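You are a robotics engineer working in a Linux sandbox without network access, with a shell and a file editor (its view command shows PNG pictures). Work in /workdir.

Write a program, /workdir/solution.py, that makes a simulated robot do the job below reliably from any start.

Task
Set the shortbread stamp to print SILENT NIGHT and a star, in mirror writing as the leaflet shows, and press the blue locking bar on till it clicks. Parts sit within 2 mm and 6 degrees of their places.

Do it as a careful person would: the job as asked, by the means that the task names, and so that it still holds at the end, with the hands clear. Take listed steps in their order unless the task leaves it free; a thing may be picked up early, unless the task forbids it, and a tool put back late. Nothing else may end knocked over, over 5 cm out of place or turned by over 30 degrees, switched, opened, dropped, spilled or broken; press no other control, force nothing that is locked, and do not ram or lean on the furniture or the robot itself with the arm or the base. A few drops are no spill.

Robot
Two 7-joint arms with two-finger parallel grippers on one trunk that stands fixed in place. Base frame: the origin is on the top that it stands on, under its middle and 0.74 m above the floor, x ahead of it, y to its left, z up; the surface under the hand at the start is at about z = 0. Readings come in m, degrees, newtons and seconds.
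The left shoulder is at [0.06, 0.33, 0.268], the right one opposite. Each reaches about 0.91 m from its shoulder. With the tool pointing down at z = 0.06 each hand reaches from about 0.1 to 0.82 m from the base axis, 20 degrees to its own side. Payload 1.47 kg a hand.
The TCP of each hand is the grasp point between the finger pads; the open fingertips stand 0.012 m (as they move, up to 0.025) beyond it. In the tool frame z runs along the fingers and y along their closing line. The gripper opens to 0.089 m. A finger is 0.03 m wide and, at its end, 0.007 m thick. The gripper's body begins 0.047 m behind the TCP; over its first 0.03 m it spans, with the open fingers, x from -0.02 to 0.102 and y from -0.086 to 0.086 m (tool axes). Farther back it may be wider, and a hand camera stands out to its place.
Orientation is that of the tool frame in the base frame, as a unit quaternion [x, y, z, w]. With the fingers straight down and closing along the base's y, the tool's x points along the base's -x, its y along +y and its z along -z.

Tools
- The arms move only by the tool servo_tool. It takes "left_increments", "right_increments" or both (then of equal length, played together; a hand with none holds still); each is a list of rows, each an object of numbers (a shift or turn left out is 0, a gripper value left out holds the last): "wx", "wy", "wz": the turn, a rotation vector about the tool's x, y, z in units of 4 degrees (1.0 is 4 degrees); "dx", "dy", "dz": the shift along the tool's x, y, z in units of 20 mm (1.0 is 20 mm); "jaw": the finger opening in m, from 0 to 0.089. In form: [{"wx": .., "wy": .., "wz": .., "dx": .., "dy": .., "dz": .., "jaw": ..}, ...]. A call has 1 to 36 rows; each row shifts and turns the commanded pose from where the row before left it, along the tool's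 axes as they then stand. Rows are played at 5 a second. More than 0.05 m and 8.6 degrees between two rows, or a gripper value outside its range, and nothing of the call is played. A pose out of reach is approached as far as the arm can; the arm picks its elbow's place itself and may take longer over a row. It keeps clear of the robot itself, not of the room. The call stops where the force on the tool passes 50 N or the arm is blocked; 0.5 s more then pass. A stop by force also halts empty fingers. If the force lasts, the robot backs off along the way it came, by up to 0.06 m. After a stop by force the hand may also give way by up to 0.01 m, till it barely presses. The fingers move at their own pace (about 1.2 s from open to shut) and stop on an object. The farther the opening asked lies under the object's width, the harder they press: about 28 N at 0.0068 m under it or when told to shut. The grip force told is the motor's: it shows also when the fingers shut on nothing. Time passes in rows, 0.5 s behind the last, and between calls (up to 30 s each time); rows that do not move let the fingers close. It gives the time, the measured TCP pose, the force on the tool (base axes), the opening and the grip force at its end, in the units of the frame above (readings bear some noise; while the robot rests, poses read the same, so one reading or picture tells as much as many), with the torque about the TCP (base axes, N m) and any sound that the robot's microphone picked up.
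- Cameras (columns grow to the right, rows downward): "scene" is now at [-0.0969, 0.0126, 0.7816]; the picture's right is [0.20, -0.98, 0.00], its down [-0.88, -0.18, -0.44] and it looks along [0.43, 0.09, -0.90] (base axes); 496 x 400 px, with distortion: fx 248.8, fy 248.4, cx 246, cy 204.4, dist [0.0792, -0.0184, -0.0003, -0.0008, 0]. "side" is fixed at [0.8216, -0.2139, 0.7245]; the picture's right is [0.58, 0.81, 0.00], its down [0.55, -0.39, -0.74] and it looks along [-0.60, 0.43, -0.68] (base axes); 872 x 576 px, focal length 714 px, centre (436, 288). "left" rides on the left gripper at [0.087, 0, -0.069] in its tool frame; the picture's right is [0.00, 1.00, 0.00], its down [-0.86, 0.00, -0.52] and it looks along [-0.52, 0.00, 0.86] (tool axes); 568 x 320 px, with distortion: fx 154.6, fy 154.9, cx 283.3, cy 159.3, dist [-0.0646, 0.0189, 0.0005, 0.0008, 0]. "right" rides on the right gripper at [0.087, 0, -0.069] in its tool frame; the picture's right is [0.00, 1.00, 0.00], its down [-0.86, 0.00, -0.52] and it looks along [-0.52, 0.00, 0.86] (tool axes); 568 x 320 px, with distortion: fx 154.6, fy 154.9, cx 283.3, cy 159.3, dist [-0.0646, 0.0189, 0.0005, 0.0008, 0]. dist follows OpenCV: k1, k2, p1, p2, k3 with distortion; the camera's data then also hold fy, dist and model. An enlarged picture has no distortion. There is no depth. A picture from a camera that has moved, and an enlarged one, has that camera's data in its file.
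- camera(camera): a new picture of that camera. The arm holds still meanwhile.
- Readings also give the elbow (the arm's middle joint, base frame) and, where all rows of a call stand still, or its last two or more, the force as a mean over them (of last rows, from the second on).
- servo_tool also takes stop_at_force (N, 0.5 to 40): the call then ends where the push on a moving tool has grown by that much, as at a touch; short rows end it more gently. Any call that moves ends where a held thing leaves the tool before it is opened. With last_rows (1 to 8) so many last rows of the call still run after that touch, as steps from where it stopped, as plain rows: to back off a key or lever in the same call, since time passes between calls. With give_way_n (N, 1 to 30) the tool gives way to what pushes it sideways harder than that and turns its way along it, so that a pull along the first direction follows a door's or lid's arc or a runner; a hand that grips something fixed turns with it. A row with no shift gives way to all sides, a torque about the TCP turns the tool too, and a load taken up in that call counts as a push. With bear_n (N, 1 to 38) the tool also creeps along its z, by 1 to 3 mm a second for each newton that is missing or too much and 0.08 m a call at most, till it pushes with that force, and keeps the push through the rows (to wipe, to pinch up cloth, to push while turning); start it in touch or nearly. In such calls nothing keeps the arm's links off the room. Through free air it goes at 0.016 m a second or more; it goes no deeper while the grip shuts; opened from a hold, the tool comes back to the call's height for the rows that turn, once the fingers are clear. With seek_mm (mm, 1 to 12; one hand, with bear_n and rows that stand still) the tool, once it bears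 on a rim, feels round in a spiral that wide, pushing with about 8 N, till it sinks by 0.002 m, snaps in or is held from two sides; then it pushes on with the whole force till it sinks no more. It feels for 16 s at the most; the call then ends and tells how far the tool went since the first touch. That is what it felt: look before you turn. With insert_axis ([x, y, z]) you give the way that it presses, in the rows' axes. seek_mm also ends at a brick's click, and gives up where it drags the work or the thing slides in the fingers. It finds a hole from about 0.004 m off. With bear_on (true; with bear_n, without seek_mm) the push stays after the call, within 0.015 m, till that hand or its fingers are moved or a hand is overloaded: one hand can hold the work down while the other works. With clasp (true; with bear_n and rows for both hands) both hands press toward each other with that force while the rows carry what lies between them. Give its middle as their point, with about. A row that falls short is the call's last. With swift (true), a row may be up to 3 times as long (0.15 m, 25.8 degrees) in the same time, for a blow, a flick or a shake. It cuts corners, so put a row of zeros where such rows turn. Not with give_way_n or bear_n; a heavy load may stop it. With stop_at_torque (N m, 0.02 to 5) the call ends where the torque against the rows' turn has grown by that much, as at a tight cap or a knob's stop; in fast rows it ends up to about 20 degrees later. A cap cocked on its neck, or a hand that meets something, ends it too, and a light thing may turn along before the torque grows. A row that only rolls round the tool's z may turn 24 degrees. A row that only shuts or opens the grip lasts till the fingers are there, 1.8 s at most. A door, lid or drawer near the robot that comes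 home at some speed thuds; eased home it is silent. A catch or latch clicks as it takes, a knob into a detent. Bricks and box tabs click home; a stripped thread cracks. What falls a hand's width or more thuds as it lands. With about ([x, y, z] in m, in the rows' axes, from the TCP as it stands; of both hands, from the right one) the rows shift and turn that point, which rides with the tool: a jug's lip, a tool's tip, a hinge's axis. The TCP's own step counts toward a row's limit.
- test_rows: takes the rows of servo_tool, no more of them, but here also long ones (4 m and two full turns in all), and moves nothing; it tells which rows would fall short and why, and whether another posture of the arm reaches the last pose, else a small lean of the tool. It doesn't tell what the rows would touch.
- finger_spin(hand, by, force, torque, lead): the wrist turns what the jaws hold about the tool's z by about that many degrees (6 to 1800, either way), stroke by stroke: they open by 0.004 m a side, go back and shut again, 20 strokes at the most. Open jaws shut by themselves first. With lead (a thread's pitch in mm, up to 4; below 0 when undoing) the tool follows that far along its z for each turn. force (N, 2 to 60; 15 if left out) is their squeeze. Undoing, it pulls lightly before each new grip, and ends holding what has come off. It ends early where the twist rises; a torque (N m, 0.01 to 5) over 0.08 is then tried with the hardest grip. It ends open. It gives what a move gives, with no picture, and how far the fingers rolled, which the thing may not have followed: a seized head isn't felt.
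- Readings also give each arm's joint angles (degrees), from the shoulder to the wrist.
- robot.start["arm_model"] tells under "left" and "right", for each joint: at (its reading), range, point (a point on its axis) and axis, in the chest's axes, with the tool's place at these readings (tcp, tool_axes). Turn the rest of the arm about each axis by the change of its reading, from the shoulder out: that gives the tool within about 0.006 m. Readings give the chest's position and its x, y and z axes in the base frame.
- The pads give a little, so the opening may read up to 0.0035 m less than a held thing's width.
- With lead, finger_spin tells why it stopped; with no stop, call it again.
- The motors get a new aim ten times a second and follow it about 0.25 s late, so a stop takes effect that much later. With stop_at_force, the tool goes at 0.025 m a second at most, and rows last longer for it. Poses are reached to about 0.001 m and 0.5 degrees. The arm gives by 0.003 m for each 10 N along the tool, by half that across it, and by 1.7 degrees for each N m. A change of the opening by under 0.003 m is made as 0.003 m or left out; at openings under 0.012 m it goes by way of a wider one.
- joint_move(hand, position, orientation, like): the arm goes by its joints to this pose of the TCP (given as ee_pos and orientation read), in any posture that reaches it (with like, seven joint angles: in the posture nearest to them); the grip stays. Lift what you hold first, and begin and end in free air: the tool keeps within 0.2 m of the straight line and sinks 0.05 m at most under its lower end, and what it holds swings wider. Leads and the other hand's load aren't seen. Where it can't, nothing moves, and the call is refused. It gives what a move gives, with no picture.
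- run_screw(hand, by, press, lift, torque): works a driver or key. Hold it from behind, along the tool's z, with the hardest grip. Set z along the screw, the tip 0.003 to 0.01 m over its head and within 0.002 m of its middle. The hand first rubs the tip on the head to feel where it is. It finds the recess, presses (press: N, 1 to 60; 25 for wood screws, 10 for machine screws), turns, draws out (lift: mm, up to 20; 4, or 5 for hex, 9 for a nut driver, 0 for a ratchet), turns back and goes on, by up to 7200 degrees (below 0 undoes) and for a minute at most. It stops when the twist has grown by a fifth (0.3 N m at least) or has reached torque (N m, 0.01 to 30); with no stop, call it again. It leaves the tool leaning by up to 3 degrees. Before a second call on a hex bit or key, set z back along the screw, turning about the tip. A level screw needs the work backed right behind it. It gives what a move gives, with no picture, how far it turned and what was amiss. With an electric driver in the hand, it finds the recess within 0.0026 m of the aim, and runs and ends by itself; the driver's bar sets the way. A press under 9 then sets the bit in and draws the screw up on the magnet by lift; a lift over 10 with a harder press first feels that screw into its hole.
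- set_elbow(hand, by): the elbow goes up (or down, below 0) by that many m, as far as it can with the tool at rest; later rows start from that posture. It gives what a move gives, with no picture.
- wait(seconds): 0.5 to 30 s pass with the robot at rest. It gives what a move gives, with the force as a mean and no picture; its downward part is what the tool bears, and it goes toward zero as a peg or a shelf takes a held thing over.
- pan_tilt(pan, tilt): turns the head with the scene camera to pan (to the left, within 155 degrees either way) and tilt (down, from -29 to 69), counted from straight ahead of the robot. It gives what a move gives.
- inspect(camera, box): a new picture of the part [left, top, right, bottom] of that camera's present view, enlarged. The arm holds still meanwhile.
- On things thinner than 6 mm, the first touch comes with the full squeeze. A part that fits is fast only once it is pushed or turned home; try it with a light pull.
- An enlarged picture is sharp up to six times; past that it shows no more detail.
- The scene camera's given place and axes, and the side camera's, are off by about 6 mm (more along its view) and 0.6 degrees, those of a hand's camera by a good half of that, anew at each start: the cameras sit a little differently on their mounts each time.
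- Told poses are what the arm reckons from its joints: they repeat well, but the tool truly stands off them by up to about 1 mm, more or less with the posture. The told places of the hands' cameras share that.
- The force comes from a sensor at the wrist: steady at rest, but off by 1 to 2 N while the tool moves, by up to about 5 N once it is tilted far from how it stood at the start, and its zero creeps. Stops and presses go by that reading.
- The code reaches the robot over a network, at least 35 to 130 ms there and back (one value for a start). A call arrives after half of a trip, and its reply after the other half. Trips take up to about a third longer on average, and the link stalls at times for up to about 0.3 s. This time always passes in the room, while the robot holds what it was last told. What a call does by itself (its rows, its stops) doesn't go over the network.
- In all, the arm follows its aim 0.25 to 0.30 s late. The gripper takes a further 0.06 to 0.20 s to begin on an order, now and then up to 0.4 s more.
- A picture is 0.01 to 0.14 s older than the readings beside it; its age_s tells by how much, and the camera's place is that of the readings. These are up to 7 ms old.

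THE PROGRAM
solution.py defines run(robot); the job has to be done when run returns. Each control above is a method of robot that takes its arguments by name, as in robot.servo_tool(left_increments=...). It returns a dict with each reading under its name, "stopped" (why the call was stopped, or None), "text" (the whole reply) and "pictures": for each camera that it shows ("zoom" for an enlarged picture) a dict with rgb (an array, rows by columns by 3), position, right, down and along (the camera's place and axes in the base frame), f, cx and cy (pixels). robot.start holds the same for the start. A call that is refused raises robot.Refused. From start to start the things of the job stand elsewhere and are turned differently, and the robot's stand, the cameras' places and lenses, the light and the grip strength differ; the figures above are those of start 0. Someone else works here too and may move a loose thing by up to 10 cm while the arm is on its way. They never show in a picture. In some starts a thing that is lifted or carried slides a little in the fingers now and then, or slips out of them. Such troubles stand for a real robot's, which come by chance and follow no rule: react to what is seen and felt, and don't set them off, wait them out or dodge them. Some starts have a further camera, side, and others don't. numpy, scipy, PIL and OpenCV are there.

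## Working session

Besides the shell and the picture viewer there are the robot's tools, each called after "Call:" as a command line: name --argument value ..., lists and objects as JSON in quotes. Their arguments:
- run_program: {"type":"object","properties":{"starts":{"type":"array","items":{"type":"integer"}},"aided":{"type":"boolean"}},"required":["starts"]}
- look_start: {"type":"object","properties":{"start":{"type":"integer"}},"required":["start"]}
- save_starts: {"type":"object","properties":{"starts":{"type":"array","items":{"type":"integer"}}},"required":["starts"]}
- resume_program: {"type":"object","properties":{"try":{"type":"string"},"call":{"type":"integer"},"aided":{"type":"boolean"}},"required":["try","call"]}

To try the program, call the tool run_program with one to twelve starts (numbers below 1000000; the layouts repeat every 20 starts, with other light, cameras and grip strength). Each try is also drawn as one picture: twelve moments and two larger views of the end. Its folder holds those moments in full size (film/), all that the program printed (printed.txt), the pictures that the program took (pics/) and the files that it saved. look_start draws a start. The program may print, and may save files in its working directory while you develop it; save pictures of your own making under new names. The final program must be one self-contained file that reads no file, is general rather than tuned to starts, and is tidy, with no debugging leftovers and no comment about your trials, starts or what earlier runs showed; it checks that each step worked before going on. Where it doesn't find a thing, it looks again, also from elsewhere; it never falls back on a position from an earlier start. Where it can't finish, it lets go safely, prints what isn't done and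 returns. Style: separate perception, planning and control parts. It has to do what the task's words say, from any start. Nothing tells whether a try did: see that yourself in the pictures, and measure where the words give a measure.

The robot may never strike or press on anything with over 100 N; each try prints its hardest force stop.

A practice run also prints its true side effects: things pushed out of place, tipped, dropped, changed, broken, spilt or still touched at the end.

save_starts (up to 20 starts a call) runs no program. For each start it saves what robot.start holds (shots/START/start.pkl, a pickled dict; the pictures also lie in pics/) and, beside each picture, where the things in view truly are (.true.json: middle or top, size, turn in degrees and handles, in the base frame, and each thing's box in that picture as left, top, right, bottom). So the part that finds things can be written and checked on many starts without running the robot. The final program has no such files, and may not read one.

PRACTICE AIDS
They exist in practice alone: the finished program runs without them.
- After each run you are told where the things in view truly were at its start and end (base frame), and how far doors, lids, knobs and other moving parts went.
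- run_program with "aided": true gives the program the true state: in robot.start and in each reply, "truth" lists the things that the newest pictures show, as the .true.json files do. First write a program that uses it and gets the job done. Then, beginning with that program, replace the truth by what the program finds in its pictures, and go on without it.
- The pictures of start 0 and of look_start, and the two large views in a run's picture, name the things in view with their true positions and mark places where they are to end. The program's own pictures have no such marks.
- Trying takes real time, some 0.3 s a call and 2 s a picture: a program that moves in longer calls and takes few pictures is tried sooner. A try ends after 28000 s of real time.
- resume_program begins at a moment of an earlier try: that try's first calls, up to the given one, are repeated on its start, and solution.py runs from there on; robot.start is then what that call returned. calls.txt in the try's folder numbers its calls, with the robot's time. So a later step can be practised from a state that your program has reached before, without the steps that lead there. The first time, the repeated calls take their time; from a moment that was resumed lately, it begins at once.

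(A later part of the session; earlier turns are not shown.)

```bash
cd /workdir && ls && wc -l src/*.py && cat src/a_geometry.py src/b_robot.py
```

```text
__pycache__
collect.py
data
dev.py
exp1.py
exp2.py
fmt2.py
lib0.py
mont.py
pics
runs
shots
show.py
solution.py
src
src_old
start0
t_dims.py
t_glyph.py
t_held.py
t_kin.py
t_plate.py
t_plate2.py
t_tile.py
  164 src/a_geometry.py
  113 src/b_robot.py
  223 src/c_parts.py
  195 src/d_perception.py
  367 src/e_finding.py
   97 src/e_planning.py
  105 src/g_control.py
 1264 total
import functools
import itertools
from dataclasses import dataclass, field

import cv2
import numpy as np
from scipy import sparse
from scipy.optimize import least_squares
from scipy.spatial.transform import Rotation

# =============================================================================
# Geometry
# =============================================================================

MM = 0.001
X, Y, Z = np.eye(3)


def frame(pos=(0, 0, 0), rotvec_deg=(0, 0, 0)):
    """A pose as a 4 x 4 matrix."""
    pose = np.eye(4)
    pose[:3, :3] = Rotation.from_rotvec(np.asarray(rotvec_deg, float), degrees=True).as_matrix()
    pose[:3, 3] = pos
    return pose


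def turned(axis, degrees):
    return frame(rotvec_deg=axis * degrees)


def from_axes(x, y, z, pos):
    pose = np.eye(4)
    pose[:3] = np.column_stack([x, y, z, pos])
    return pose


def inverse(pose):
    return np.linalg.inv(pose)


def apply(pose, points):
    return np.asarray(points) @ pose[:3, :3].T + pose[:3, 3]


def unit(v):
    return v / np.maximum(np.linalg.norm(v, axis=-1, keepdims=True), 1e-12)


def rotvec(pose):
    """The turn of a pose as a rotation vector in degrees."""
    return Rotation.from_matrix(pose[:3, :3]).as_rotvec(degrees=True)


def wrap(degrees):
    return (degrees + 180.0) % 360.0 - 180.0


def tilt_of(pose):
    """Degrees between a pose's z axis and straight up."""
    return float(np.degrees(np.arccos(np.clip(pose[2, 2], -1, 1))))


def heading_of(pose):
    return float(np.degrees(np.arctan2(pose[1, 0], pose[0, 0])))


def distance(a, b):
    return float(np.linalg.norm(a[:3, 3] - b[:3, 3]))


def angle_between(a, b):
    return float(np.linalg.norm(rotvec(inverse(a) @ b)))


def shifted(pose, by):
    return frame(by) @ pose


def swing(a, b):
    """The shortest turn that takes direction a to direction b."""
    axis = np.cross(a, b)
    return turned(unit(axis), np.degrees(np.arctan2(np.linalg.norm(axis), a @ b)))


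def levelled(pose, z):
    """The upright pose at height z with this pose's place and heading."""
    return frame([*pose[:2, 3], z]) @ turned(Z, heading_of(pose))


@dataclass
class Boxes:
    """Boxes, each with a pose at its middle and three half sizes."""
    poses: np.ndarray
    halves: np.ndarray

    @staticmethod
    def spanning(*corner_pairs):
        low, high = np.array(corner_pairs, float).reshape(-1, 2, 3).transpose(1, 0, 2)
        poses = np.tile(np.eye(4), (len(low), 1, 1))
        poses[:, :3, 3] = (low + high) / 2
        return Boxes(poses, np.abs(high - low) / 2)

    def __add__(self, other):
        return Boxes(np.concatenate([self.poses, other.poses]),
                     np.concatenate([self.halves, other.halves]))

    def at(self, pose):
        return Boxes(pose @ self.poses, self.halves)

    def grown(self, margin):
        return Boxes(self.poses, self.halves + margin)

    def corners(self):
        signs = np.array(list(itertools.product((-1, 1), repeat=3)))
        offsets = (signs * self.halves[:, None]) @ self.poses[:, :3, :3].transpose(0, 2, 1)
        return (offsets + self.poses[:, None, :3, 3]).reshape(-1, 3)

    def lowest(self):
        return self.corners()[:, 2].min()

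    def local(self, points):
        """Points (n, 3) in the axes of every box: (boxes, n, 3)."""
        return (points[None] - self.poses[:, None, :3, 3]) @ self.poses[:, :3, :3]

    def distance_to(self, points):
        """Signed distance from each point to the nearest box."""
        over = np.abs(self.local(points)) - self.halves[:, None]
        outside = np.linalg.norm(np.maximum(over, 0), axis=2)
        return (outside + np.minimum(over.max(axis=2), 0)).min(axis=0, initial=np.inf)

    def hide(self, eye, points):
        """Which points are hidden from the eye by a box."""
        start = self.local(eye[None])
        along = self.local(points) - start
        along[np.abs(along) < 1e-12] = 1e-12
        a, b = (-self.halves[:, None] - start) / along, (self.halves[:, None] - start) / along
        enter, leave = np.minimum(a, b).max(axis=2), np.maximum(a, b).min(axis=2)
        return ((enter < leave) & (enter < 1) & (leave > 0)).any(axis=0)

    def gap_to(self, other, enough=0.05):
        """A lower bound on the gap between two sets of boxes (negative: overlap)."""
        offset = other.poses[None, :, :3, 3] - self.poses[:, None, :3, 3]
        reach = (np.linalg.norm(self.halves, axis=1)[:, None]
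                 + np.linalg.norm(other.halves, axis=1)[None])
        i, j = np.nonzero(np.linalg.norm(offset, axis=2) - reach < enough)
        if not len(i):
            return enough
        a, b = self.poses[i, :3, :3], other.poses[j, :3, :3]
        rows_a, rows_b = a.transpose(0, 2, 1), b.transpose(0, 2, 1)
        crossed = unit(np.cross(rows_a[:, :, None], rows_b[:, None]).reshape(-1, 9, 3))
        axes = np.concatenate([rows_a, rows_b, crossed], axis=1)
        gaps = (np.abs(axes @ offset[i, j][:, :, None])
                - np.abs(axes @ a) @ self.halves[i][:, :, None]
                - np.abs(axes @ b) @ other.halves[j][:, :, None])[:, :, 0]
        gaps[np.linalg.norm(axes, axis=2) < 0.5] = -np.inf
        return min(enough, float(gaps.max(axis=1).min()))


NO_BOXES = Boxes.spanning()


def block(width, depth, low, high):
    """The corner pair of a box that is centred on the z axis; sizes in mm."""
    return np.array([[-width / 2, -depth / 2, low], [width / 2, depth / 2, high]]) * MM


# =============================================================================
# The robot's shape
# =============================================================================

TOOL_DOWN = turned(Y, 180)
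CAMERA_IN_TOOL = frame((0.087, 0, -0.069)) @ turned(Y, -31.14) @ turned(Z, 90)
WIDE_OPEN = 0.088
FINGER_HALF_WIDTH = 0.015
HEAD_POST = np.array([[0.012 - 0.1 * z, 0, z, 0.05 if z < 0.1 else 0.035]
                      for z in np.arange(0.02, 0.8, 0.04)])


def finger_reach(gap):
    """How far the fingertips stand beyond the TCP at this opening."""
    return float(np.interp(gap, [0, 0.019, 0.03, 0.04, 0.06, 0.075, 0.089],
                           [0.0244, 0.0252, 0.0249, 0.0242, 0.0213, 0.0175, 0.0123]))


def finger_boxes(gap):
    tip, inner, w = finger_reach(gap), gap / 2, FINGER_HALF_WIDTH
    pairs = []
    for s in (-1, 1):
        pairs += [((-w, s * inner, tip - 0.04), (w, s * (inner + 0.007), tip)),
                  ((-0.008, s * inner, tip - 0.04), (0.008, s * (inner + 0.018), tip - 0.02)),
                  ((-0.016, s * inner, tip - 0.06), (0.016, s * (inner + 0.024), tip - 0.034))]
    return Boxes.spanning(*pairs)


def body_boxes(gap):
    """The gripper's body, its knuckles and the camera on its stalk."""
    knuckle = 0.058 + 0.32 * gap
    body = Boxes.spanning(((-0.02, -0.052, -0.085), (0.02, 0.052, -0.047)),
                          ((-0.008, -knuckle, -0.075), (0.008, knuckle, -0.035)),
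                          ((-0.035, -0.05, -0.15), (0.035, 0.05, -0.085)),
                          ((-0.058, -0.018, -0.125), (-0.02, 0.018, -0.078)))
    camera = Boxes.spanning(((-0.016, -0.016, -0.032), (0.016, 0.016, 0)),
                            ((-0.006, 0, -0.028), (0.006, 0.08, -0.012)))
    return body + camera.at(CAMERA_IN_TOOL)


class Chain:
    """Kinematics of one arm. Joint angles come in rows of seven, in degrees."""

    def __init__(self, model, chest):
        self.zero = np.array(model["at"], float)
        self.limits = np.array(model["range"], float)
        self.points = apply(chest, model["point"])
        self.axes = unit(np.array(model["axis"], float) @ chest[:3, :3].T)
        self.tool = chest @ from_axes(*np.array(model["tool_axes"], float), model["tcp"])
        self.shoulder = self.points[0]
        self.column = np.array([[*self.shoulder[:2], z, r] for z, r in
                                ((0.0, 0.065), (0.05, 0.05), (0.1, 0.05), (0.15, 0.05),
                                 (0.2, 0.06), (0.268, 0.075))])
        self.link_balls = self._cover_links()

    def _cover_links(self):
        """(link, centre, radius) of balls that cover the arm from the shoulder out."""
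        shoulder, _, upper, elbow, wrist, _, flange = self.points
        bend = wrist + self.axes[4] * ((elbow - wrist) @ self.axes[4]) * 0.65
        knee = flange - self.tool[:3, 2] * 0.085
        runs = ((1, shoulder, upper, 5, 0.06), (2, upper, elbow, 2, 0.07),
                (3, elbow, bend, 3, 0.065), (4, bend, wrist, 5, 0.048),
                (4, wrist - 0.035 * self.axes[5], wrist + 0.035 * self.axes[5], 2, 0.052),
                (5, knee, flange, 3, 0.045))
        return [(link, centre, radius) for link, a, b, count, radius in runs
                for centre in np.linspace(a, b, count)]

    def link_motions(self, joints):
        angles = np.radians(joints - self.zero)
        motions = np.tile(np.eye(4), (len(joints), 7, 1, 1))
        turns = Rotation.from_rotvec((angles[:, :, None] * self.axes).reshape(-1, 3))
        motions[:, :, :3, :3] = turns.as_matrix().reshape(-1, 7, 3, 3)
        motions[:, :, :3, 3] = self.points - (motions[:, :, :3, :3] @ self.points[:, :, None])[..., 0]
        for k in range(1, 7):
            motions[:, k] = motions[:, k - 1] @ motions[:, k]
        return motions

    def balls(self, joints):
        """Balls (postures, n, 4) that cover the arm: centre and radius."""
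        motions = self.link_motions(joints)
        return np.stack([np.column_stack([motions[:, link, :3, :3] @ centre + motions[:, link, :3, 3],
                                          np.full(len(joints), radius)])
                         for link, centre, radius in self.link_balls], axis=1)

    def postures(self, targets):
        """Elbow-up joint angles for tool poses, and whether each pose is reached."""
        targets = np.asarray(targets)
        outward = targets[:, :3, 3] - 0.24 * targets[:, :3, 2] - self.shoulder
        azimuth = np.degrees(np.arctan2(outward[:, 1], outward[:, 0]))
        camera_side = np.degrees(np.arctan2(-targets[:, 0, 1], targets[:, 1, 1])) + 180
        sense = np.sign(self.axes[0, 2])
        joints = np.tile([0.0, -5, 0, 135, 0, 50, 0], (len(targets), 1))
        joints[:, 0] = sense * azimuth
        joints[:, 6] = sense * wrap(azimuth - camera_side)
        free = [0, 1, 3, 4, 5, 6]
        for _ in range(25):
            motions = self.link_motions(joints)
            tools = motions[:, 6] @ self.tool
            turn = Rotation.from_matrix(targets[:, :3, :3] @ tools[:, :3, :3].transpose(0, 2, 1))
            error = np.hstack([targets[:, :3, 3] - tools[:, :3, 3], 0.3 * turn.as_rotvec()])
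            if np.abs(error).max() < 0.0005:
                break
            axes = (motions[:, :, :3, :3] @ self.axes[:, :, None])[..., 0]
            points = (motions[:, :, :3, :3] @ self.points[:, :, None])[..., 0] + motions[:, :, :3, 3]
            jac = np.concatenate([np.cross(axes, tools[:, None, :3, 3] - points), 0.3 * axes], 2)[:, free]
            step = np.linalg.solve(jac @ jac.transpose(0, 2, 1) + 2e-4 * np.eye(6), jac @ error[:, :, None])
            step = np.degrees(step[..., 0])
            joints[:, free] += step / np.maximum(1, np.abs(step).max(axis=1, keepdims=True) / 25)
            joints[:, :6] = np.clip(joints[:, :6], self.limits[:6, 0] + 4, self.limits[:6, 1] - 4)
        joints[:, 6] = wrap(joints[:, 6])
        return joints, np.abs(error).max(axis=1) < 0.002
```

```bash
cd /workdir && cat src/c_parts.py src/d_perception.py
```

```text
# =============================================================================
# The parts: sizes, letters and the edges that they show
# =============================================================================

BOARD_TOP, PLATE_TOP = 0.010, 0.025
LINES = ("SILENT", "NIGHT*")
POCKET_PITCH, ROW_OFFSET, POCKET_DEPTH, PEG_OFFSET = 0.028, 0.036, 0.005, 0.065
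HALF_TURN_ALIKE = "HINOS*"

# Centre lines of the letters in mm, in mirror writing as they are seen on the tiles.
STROKES = {
    "E": [[(-4.65, 5.9), (4.65, 5.9), (4.65, -5.9), (-4.65, -5.9)], [(4.65, 0), (-2.7, 0)]],
    "G": [[(-4.9, 3.55), (-2.9, 5.9), (2.45, 5.9), (4.9, 3.25), (4.9, -3.25), (2.45, -5.9),
           (-2.9, -5.9), (-4.9, -3.85), (-4.9, -0.6), (-1.1, -0.6)]],
    "H": [[(-4.9, 5.9), (-4.9, -5.9)], [(4.9, 5.9), (4.9, -5.9)], [(-4.9, 0), (4.9, 0)]],
    "I": [[(0, 5.9), (0, -5.9)], [(-2.1, 5.9), (2.1, 5.9)], [(-2.1, -5.9), (2.1, -5.9)]],
    "J": [[(-4.25, 5.9), (-4.25, -3.0), (-1.85, -5.9), (2.05, -5.9), (4.2, -3.4)]],
    "L": [[(4.65, 5.9), (4.65, -5.9), (-4.65, -5.9)]],
    "N": [[(-4.9, 5.9), (-4.9, -5.9), (4.9, 5.9), (4.9, -5.9)]],
    "O": [[(-4.9, 3.25), (-2.45, 5.9), (2.45, 5.9), (4.9, 3.25), (4.9, -3.25), (2.45, -5.9),
           (-2.45, -5.9), (-4.9, -3.25), (-4.9, 3.25)]],
    "S": [[(-4.9, 3.65), (-2.9, 5.9), (2.9, 5.9), (4.9, 3.9), (4.9, 2.15), (2.9, 0), (-2.9, 0),
           (-4.9, -2.15), (-4.9, -3.9), (-2.9, -5.9), (2.9, -5.9), (4.9, -3.65)]],
    "T": [[(-4.85, 5.9), (4.85, 5.9)], [(0, 5.9), (0, -5.9)]],
    "Y": [[(-4.9, 5.9), (0, 0), (4.9, 5.9)], [(0, 0), (0, -5.9)]],
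}
LETTERS = [*STROKES, "*"]


@dataclass
class Outline:
    """Sample points on the edges that a part shows in a picture, in the part's axes.

    An edge lies between the faces `top` and `side`. A dark edge is darker away from `side`,
    and its colour runs down the side by `relief`; the others are rounded by `relief`.
    """
    points: np.ndarray
    top: np.ndarray
    side: np.ndarray
    dark: np.ndarray
    relief: np.ndarray

    def __add__(self, other):
        return Outline(*map(np.concatenate, zip(vars(self).values(), vars(other).values())))

    def __getitem__(self, keep):
        return Outline(*(values[keep] for values in vars(self).values()))


@dataclass
class Shape:
    """A part's edges and the boxes that it fills."""
    outline: Outline
    solid: Boxes


def joined(items):
    first, *rest = items
    return sum(rest, first)


def edge(a, b, top, side, step, dark=False, relief=0.0, trim=1.2 * MM):
    length = np.linalg.norm(b - a)
    count = max(1, int(round((length - 2 * trim) / step)))
    part = (trim + (np.arange(count) + 0.5) / count * (length - 2 * trim)) / length
    ones = np.ones(count)
    return Outline(a + np.outer(part, b - a), np.outer(ones, top), np.outer(ones, side),
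                   np.full(count, dark), relief * ones)


def rim(corners, level, step, **style):
    """The four level edges of a box at its low (0) or high (1) end."""
    (x0, y0, _), (x1, y1, _) = corners
    z = corners[level][2]
    ring = np.array([(x0, y0, z), (x1, y0, z), (x1, y1, z), (x0, y1, z)])
    return joined([edge(ring[k], ring[(k + 1) % 4], Z if level else -Z, side, step, **style)
                   for k, side in enumerate((-Y, X, Y, -X))])


def uprights(corners, step, **style):
    return joined([edge(np.array([corners[i][0], corners[j][1], corners[0][2]]),
                        np.array([corners[i][0], corners[j][1], corners[1][2]]),
                        X * (2 * i - 1), Y * (2 * j - 1), step, **style)
                   for i in (0, 1) for j in (0, 1)])


FLANGE, BODY = block(21.9, 23.9, 0, 5.7), block(17.6, 18.6, 5.7, 18.9)
LETTER_LEVEL, LETTER_CAP, TILE_MIDDLE = 21.95 * MM, 0.6 * MM, 10 * MM * Z
TILE_SOLID = Boxes.spanning(FLANGE, BODY, block(12, 14, 18.9, 22))


def stepped(base, top, step, relief, **base_style):
    """The shape of a small box that stands on a wide one."""
    edges = [rim(base, level, step, relief=relief, **base_style) for level in (0, 1)]
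    edges += [uprights(base, step, relief=relief), uprights(top, step, relief=relief),
              rim(top[[0, 0]] * [(1, 1, 1), (-1, -1, 1)], 1, step), rim(top, 1, step, relief=relief)]
    return Shape(joined(edges), Boxes.spanning(base, top))


BLANK_TILE = stepped(FLANGE, BODY, MM, 0.45 * MM)


def letter_mask(letter):
    """A letter as a picture of 20 px a mm with its middle at (200, 200); rows go along y."""
    def pixels(points):
        return np.round((np.array(points) * 20 + 200) * 16).astype(np.int32)

    mask = np.zeros((401, 401), np.uint8)
    if letter == "*":
        angle, radius = np.arange(16) * np.pi / 8, np.tile([7.4, 4.0], 8)
        points = np.column_stack([radius * np.cos(angle), radius * np.sin(angle)])
        return cv2.fillPoly(mask, [pixels(points)], 255, shift=4)
    return cv2.polylines(mask, [pixels(line) for line in STROKES[letter]], False, 255, 44, shift=4)


def lettered_tile(letter):
    mask = letter_mask(letter)
    contours = cv2.findContours(mask, cv2.RETR_LIST, cv2.CHAIN_APPROX_NONE)[0]
    columns, rows = np.concatenate([contour[::14, 0] for contour in contours]).T
    down, right = np.gradient(cv2.GaussianBlur(mask.astype(np.float32), (0, 0), 3))
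    ones = np.ones(len(rows))
    points = np.column_stack([(columns - 200) / 20 * MM, (rows - 200) / 20 * MM, LETTER_LEVEL * ones])
    outward = -unit(np.column_stack([right[rows, columns], down[rows, columns], 0 * ones]))
    printed = Outline(points, np.outer(ones, Z), outward, ones > 0, LETTER_CAP * ones)
    return Shape(BLANK_TILE.outline + printed, BLANK_TILE.solid)


TILE_SHAPES = {None: BLANK_TILE, **{letter: lettered_tile(letter) for letter in LETTERS}}


@dataclass(frozen=True)
class Slot:
    """A pocket of the plate. The plate's y axis points to its red stripe, beside the top row."""
    row: int
    column: int

    @property
    def letter(self):
        return LINES[self.row][::-1][self.column]

    @property
    def mouth(self):
        return np.array([(self.column - 2.5) * POCKET_PITCH, (1 - 2 * self.row) * ROW_OFFSET, 0])

    @property
    def seat(self):
        """The pose of a seated tile in the plate's axes."""
        return frame(self.mouth - POCKET_DEPTH * Z)


SLOTS = [Slot(row, column) for row in range(2) for column in range(6)]
PEGS = [side * PEG_OFFSET * X for side in (-1, 1)]
STRIPE_MIDDLE = 0.056 * Y
PLATE_BODY = block(189.9, 123.9, -15, 0)
PLATE_SOLID = Boxes.spanning(PLATE_BODY, *[block(7, 7, 0, 12) + peg for peg in PEGS])


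def plate_shape(filled=()):
    """The plate with the rims of its open pockets; the tiles in the others only hide things."""
    edges = [rim(PLATE_BODY, 1, 4 * MM, trim=7 * MM),
             rim(block(163.1, 5.85, 0, 0) + STRIPE_MIDDLE, 1, 3 * MM, dark=True)]
    edges += [rim(block(22.9, 24.85, 0, 0) + slot.mouth, 1, 3 * MM, dark=True)
              for slot in SLOTS if slot not in filled]
    return Shape(joined(edges), joined([PLATE_SOLID] + [TILE_SOLID.at(slot.seat) for slot in filled]))


BLADE, HANDLE = block(163.8, 50.8, 0, 3.7), block(79.5, 11.5, 3.7, 13.4)
BAR = stepped(BLADE, HANDLE, 3 * MM, 0.4 * MM, trim=4 * MM)
BAR.outline += joined([rim(block(7.9, 7.9, 3.7, 3.7) + peg, 1, MM, dark=True) for peg in PEGS])
BAR_SEAT = frame((FLANGE[1, 2] - POCKET_DEPTH) * Z)


@dataclass(eq=False)
class Tile:
    """A loose tile: the pose of the middle of its foot, and its letter if that can be seen."""
    pose: np.ndarray
    letter: str = None

    @property
    def middle(self):
        return apply(self.pose, TILE_MIDDLE)

    @property
    def upright(self):
        return tilt_of(self.pose) < 1


TABLE = Boxes.spanning(((-1, -1, -0.1), (1, 1, 0)))
BEYOND_THE_WORK = Boxes.spanning(((0.44, -1, 0), (1, 1, 0.17)), ((0.55, -1, 0), (1, 1, 0.28)))


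@dataclass
class Scene:
    """What is known about the things on the table."""
    plate: np.ndarray = None
    bar: np.ndarray = None
    board: Boxes = field(default_factory=Boxes.spanning)
    leaflet: Boxes = field(default_factory=lambda: BEYOND_THE_WORK)
    clutter: Boxes = field(default_factory=Boxes.spanning)
    tiles: list = field(default_factory=list)
    filled: set = field(default_factory=set)

    def stamp(self):
        return plate_shape(self.filled).solid.at(self.plate)

    def standing(self, but=None):
        """All that stands on the table or the board, but for one tile."""
        solids = [self.leaflet, self.clutter] + [TILE_SOLID.at(t.pose) for t in self.tiles if t is not but]
        solids += [] if self.plate is None else [self.stamp()]
        solids += [] if self.bar is None else [BAR.solid.at(self.bar)]
        return joined(solids)

    def solids(self, but=None):
        return TABLE + self.board + self.standing(but)

    def level_under(self, point):
        """The height of the surface that bears a thing whose middle is at this point."""
        for solid, top in ((Boxes.spanning(PLATE_BODY).at(self.plate), PLATE_TOP), (self.board, BOARD_TOP)):
            if solid.distance_to(np.array([[*point[:2], top]]))[0] < 1.5 * MM:
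                return top
        return 0.0


# =============================================================================
# Perception: pictures and model fitting
# =============================================================================

PIXEL_CENTRE = 0.5


class View:
    """An undistorted picture with its camera's pose."""

    def __init__(self, picture, mount_error=np.eye(4), white=1.0):
        self.rgb = (picture["rgb"] / white).astype(np.float32)
        self.f = float(picture["f"])
        self.centre = np.array([picture["cx"], picture["cy"]], float) - PIXEL_CENTRE
        axes = Rotation.from_matrix(np.column_stack([picture[k] for k in ("right", "down", "along")]))
        self.told = frame(picture["position"], axes.as_rotvec(degrees=True))
        self.pose = self.told @ mount_error
        self.smooth = cv2.GaussianBlur(self.rgb, (0, 0), 0.8)
        self.blockers = NO_BOXES

    @property
    def eye(self):
        return self.pose[:3, 3]

    def project(self, points):
        seen = (points - self.eye) @ self.pose[:3, :3]
        return self.centre + self.f * seen[..., :2] / np.maximum(seen[..., 2:], 1e-6)

    def contains(self, pixels, border=0.0):
        size = np.array(self.rgb.shape[1::-1]) - 1
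        return ((pixels >= border) & (pixels <= size - border)).all(axis=-1)

    def sample(self, pixels):
        return cv2.remap(self.smooth, pixels.astype(np.float32), None, cv2.INTER_LINEAR,
                         borderMode=cv2.BORDER_REPLICATE)

    def scale_at(self, point):
        """Pixels per metre at this point of the room."""
        return self.f / ((point - self.eye) @ self.pose[:3, 2])


def slide_to_level(eye, points, level):
    """Where the lines from the eye through the points meet a level plane."""
    rays = points - eye
    return eye + rays * (level - eye[2]) / np.minimum(rays[..., 2:], -1e-3)


class Patch:
    """A rectangle in the x-y plane of a pose, redrawn from pictures taken at one place."""

    def __init__(self, views, pose, half_sizes, step):
        self.pose, self.step, self.eye = pose, step, views[0].eye
        self.middle = np.round(np.array(half_sizes) / step).astype(int)
        x, y = np.meshgrid(*(np.arange(-n, n + 1) * step for n in self.middle))
        self.points = apply(pose, np.dstack([x, y, 0 * x]))
        self.rgb, self.seen = np.zeros(self.points.shape, np.float32), np.zeros(x.shape, bool)
        for view in views:
            pixels = view.project(self.points)
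            inside = view.contains(pixels)
            self.rgb[inside | ~self.seen] = view.sample(pixels)[inside | ~self.seen]
            self.seen |= inside

    def point_at(self, pixel):
        return apply(self.pose, [*(np.asarray(pixel) - self.middle) * self.step, 0])

    def covered_by(self, boxes):
        """The mask of the pixels that these boxes cover."""
        mask, local = np.zeros(self.seen.shape, np.uint8), inverse(self.pose)
        for corners in apply(local, boxes.corners()).reshape(-1, 8, 3):
            pixels = slide_to_level(apply(local, self.eye), corners, 0)[:, :2] / self.step + self.middle
            cv2.fillConvexPoly(mask, cv2.convexHull(np.round(pixels).astype(np.int32)), 1)
        return mask > 0

    def tints(self):
        """Green over red and blue over red, as logarithms."""
        red, green, blue = np.log(cv2.GaussianBlur(self.rgb, (0, 0), 0.8) + 6).transpose(2, 0, 1)
        return green - red, blue - red


def visible_edges(view, shape, pose):
    """The edge samples that a view shows: outline, room points, pixels and picture normals."""
    outline, eye = shape.outline, apply(inverse(pose), view.eye)
    sight = unit(eye - outline.points)
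    on_top, on_side = (sight * outline.top).sum(1), (sight * outline.side).sum(1)
    tangent, bisector = np.cross(outline.top, outline.side), outline.top + outline.side
    across = unit(np.cross(tangent, sight))
    across *= np.sign((across * np.where(outline.dark[:, None], outline.side, bisector)).sum(1))[:, None]
    crest = np.where(((on_top > 0) & (on_side > 0))[:, None], unit(bisector), across)
    shift = np.where(outline.dark[:, None], -outline.top * (on_side > 0)[:, None], crest - bisector)
    local = outline.points + outline.relief[:, None] * shift
    points = apply(pose, local)
    pixels = view.project(points)
    keep = np.where(outline.dark, on_top > 0.2, np.maximum(on_top, on_side) > 0) & view.contains(pixels, 2)
    keep &= ~shape.solid.grown(-0.15 * MM).hide(eye, outline.points) & ~view.blockers.hide(view.eye, points)
    points, pixels = points[keep], pixels[keep]
    ahead = unit(view.project(points + MM * tangent[keep] @ pose[:3, :3].T) - pixels)
    normals = np.column_stack([-ahead[:, 1], ahead[:, 0]])
    outward = view.project(points + MM * across[keep] @ pose[:3, :3].T) - pixels
    return outline[keep], points, pixels, normals * np.sign((normals * outward).sum(1))[:, None]


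def nearest_steps(view, pixels, normals, dark, reach):
    """For each sample, the offset in pixels of the nearest clear step in colour, and its clearness."""
    along = np.arange(-np.ceil(reach) - 2, np.ceil(reach) + 2.5, 0.5)
    line = pixels[:, None] + along[:, None] * normals[:, None]
    beside = 1.5 * normals[:, None, ::-1] * (1, -1)
    profile = (view.sample(line - beside) + view.sample(line) + view.sample(line + beside)) / 3
    slope = (profile[:, 2:] - profile[:, :-2]) / (profile.mean(axis=(1, 2))[:, None, None] + 25)
    strength = np.where(dark[:, None], slope.mean(axis=2), np.sqrt((slope ** 2).mean(axis=2)))
    before, here, after = strength[:, :-2], strength[:, 1:-1], strength[:, 2:]
    along = along[2:-2]
    merit = np.where((here >= before) & (here > after) & (here > 0), here, 0) * np.exp(-2 * (along / reach) ** 2)
    best = (np.arange(len(pixels)), merit.argmax(axis=1))
    bend = np.minimum(before[best] - 2 * here[best] + after[best], -1e-9)
    offset = along[best[1]] + 0.25 * np.clip((before[best] - after[best]) / bend, -1, 1)
    peak = np.where(merit[best] > 0, here[best], 0)
    return offset, peak ** 2 / (peak ** 2 + 0.02 ** 2)


@dataclass
class Fit:
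    """A fitted pose, the share of its visible edges that the pictures confirm, and their number."""
    pose: np.ndarray
    support: float
    samples: int

    @property
    def merit(self):
        return (self.support - 0.35) * self.samples


FREE = (1, 1, 1, 90, 90, 90)
RESTING = (1, 1, 1e-6, 1e-3, 1e-3, 90)


def best_fit(fits):
    return max(fits, key=lambda fit: fit.merit, default=None)


def fit_outline(views, shape, pose, reach, give=RESTING, axes=np.eye(3)):
    """Moves a part's pose till its outline lies on the edges in the pictures.

    reach is how far off (m) the edges may be at first; give is how far the pose may be
    expected to be off, in m along and in degrees about the given axes.
    """
    stiffness = np.append(1 / np.concatenate([give[:3], np.radians(give[3:])]) ** 2, 1 / 0.5 ** 2)
    total, support, samples = np.zeros(7), 0.0, 0
    for narrowing in (1, 1, 0.7, 0.5, 0.35, 0.25, 0.15, 0.1, 0.1):
        rows, misses, weights, confirmed = [], [], [], []
        for view in views:
            seen, points, pixels, normals = visible_edges(view, shape, pose)
            if not len(points):
                continue
            scale = view.scale_at(pose[:3, 3])
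            width = max(2.0, reach * narrowing * scale)
            offset, clear = nearest_steps(view, pixels, normals, seen.dark, width)
            offset = offset - total[6] * seen.dark
            ray = (points - view.eye) @ view.pose[:3, :3]
            pull = np.column_stack([normals, -(normals * ray[:, :2]).sum(1) / ray[:, 2]])
            pull = (pull * view.f / ray[:, 2:]) @ view.pose[:3, :3].T
            rows.append(np.column_stack([pull @ axes, np.cross(points - pose[:3, 3], pull) @ axes, seen.dark]))
            misses.append(offset)
            weights.append(clear / (1 + (offset / (0.35 * width)) ** 2) ** 2 / (0.6 * width) ** 2)
            confirmed.append(clear * np.exp(-0.5 * (offset / max(1.0, 0.3 * MM * scale)) ** 2))
        if not rows:
            break
        rows, misses, weights, confirmed = map(np.concatenate, (rows, misses, weights, confirmed))
        step = np.linalg.solve(rows.T @ (weights[:, None] * rows) + np.diag(stiffness),
                               rows.T @ (weights * misses) - stiffness * total)
        total += step
        pose = frame(pose[:3, 3] + axes @ step[:3], np.degrees(axes @ step[3:6])) @ shifted(pose, -pose[:3, 3])
        support, samples = float(confirmed.mean()), len(confirmed)
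    return Fit(pose, support, samples)


def fit_mount(sightings, plate):
    """The camera's error on its mount and the plate's pose, from sightings of the plate.

    Each sighting is the told camera pose and the plate's pose in the camera's axes.
    """
    probes = np.array([slot.mouth for slot in SLOTS])

    def unpack(p):
        return frame(p[:3] * MM, p[3:6]), frame([*p[6:8] * MM, 0]) @ plate @ turned(Z, p[8])

    def misses(p):
        error, pose = unpack(p)
        return np.concatenate([apply(told @ error @ seen, probes) - apply(pose, probes)
                               for told, seen in sightings]).ravel() / MM

    solution = least_squares(lambda p: np.append(misses(p), 0.02 * p[:6]), np.zeros(9),
                             loss="soft_l1", f_scale=0.5).x
    return *unpack(solution), np.sqrt(np.mean(misses(solution) ** 2)) * MM
```

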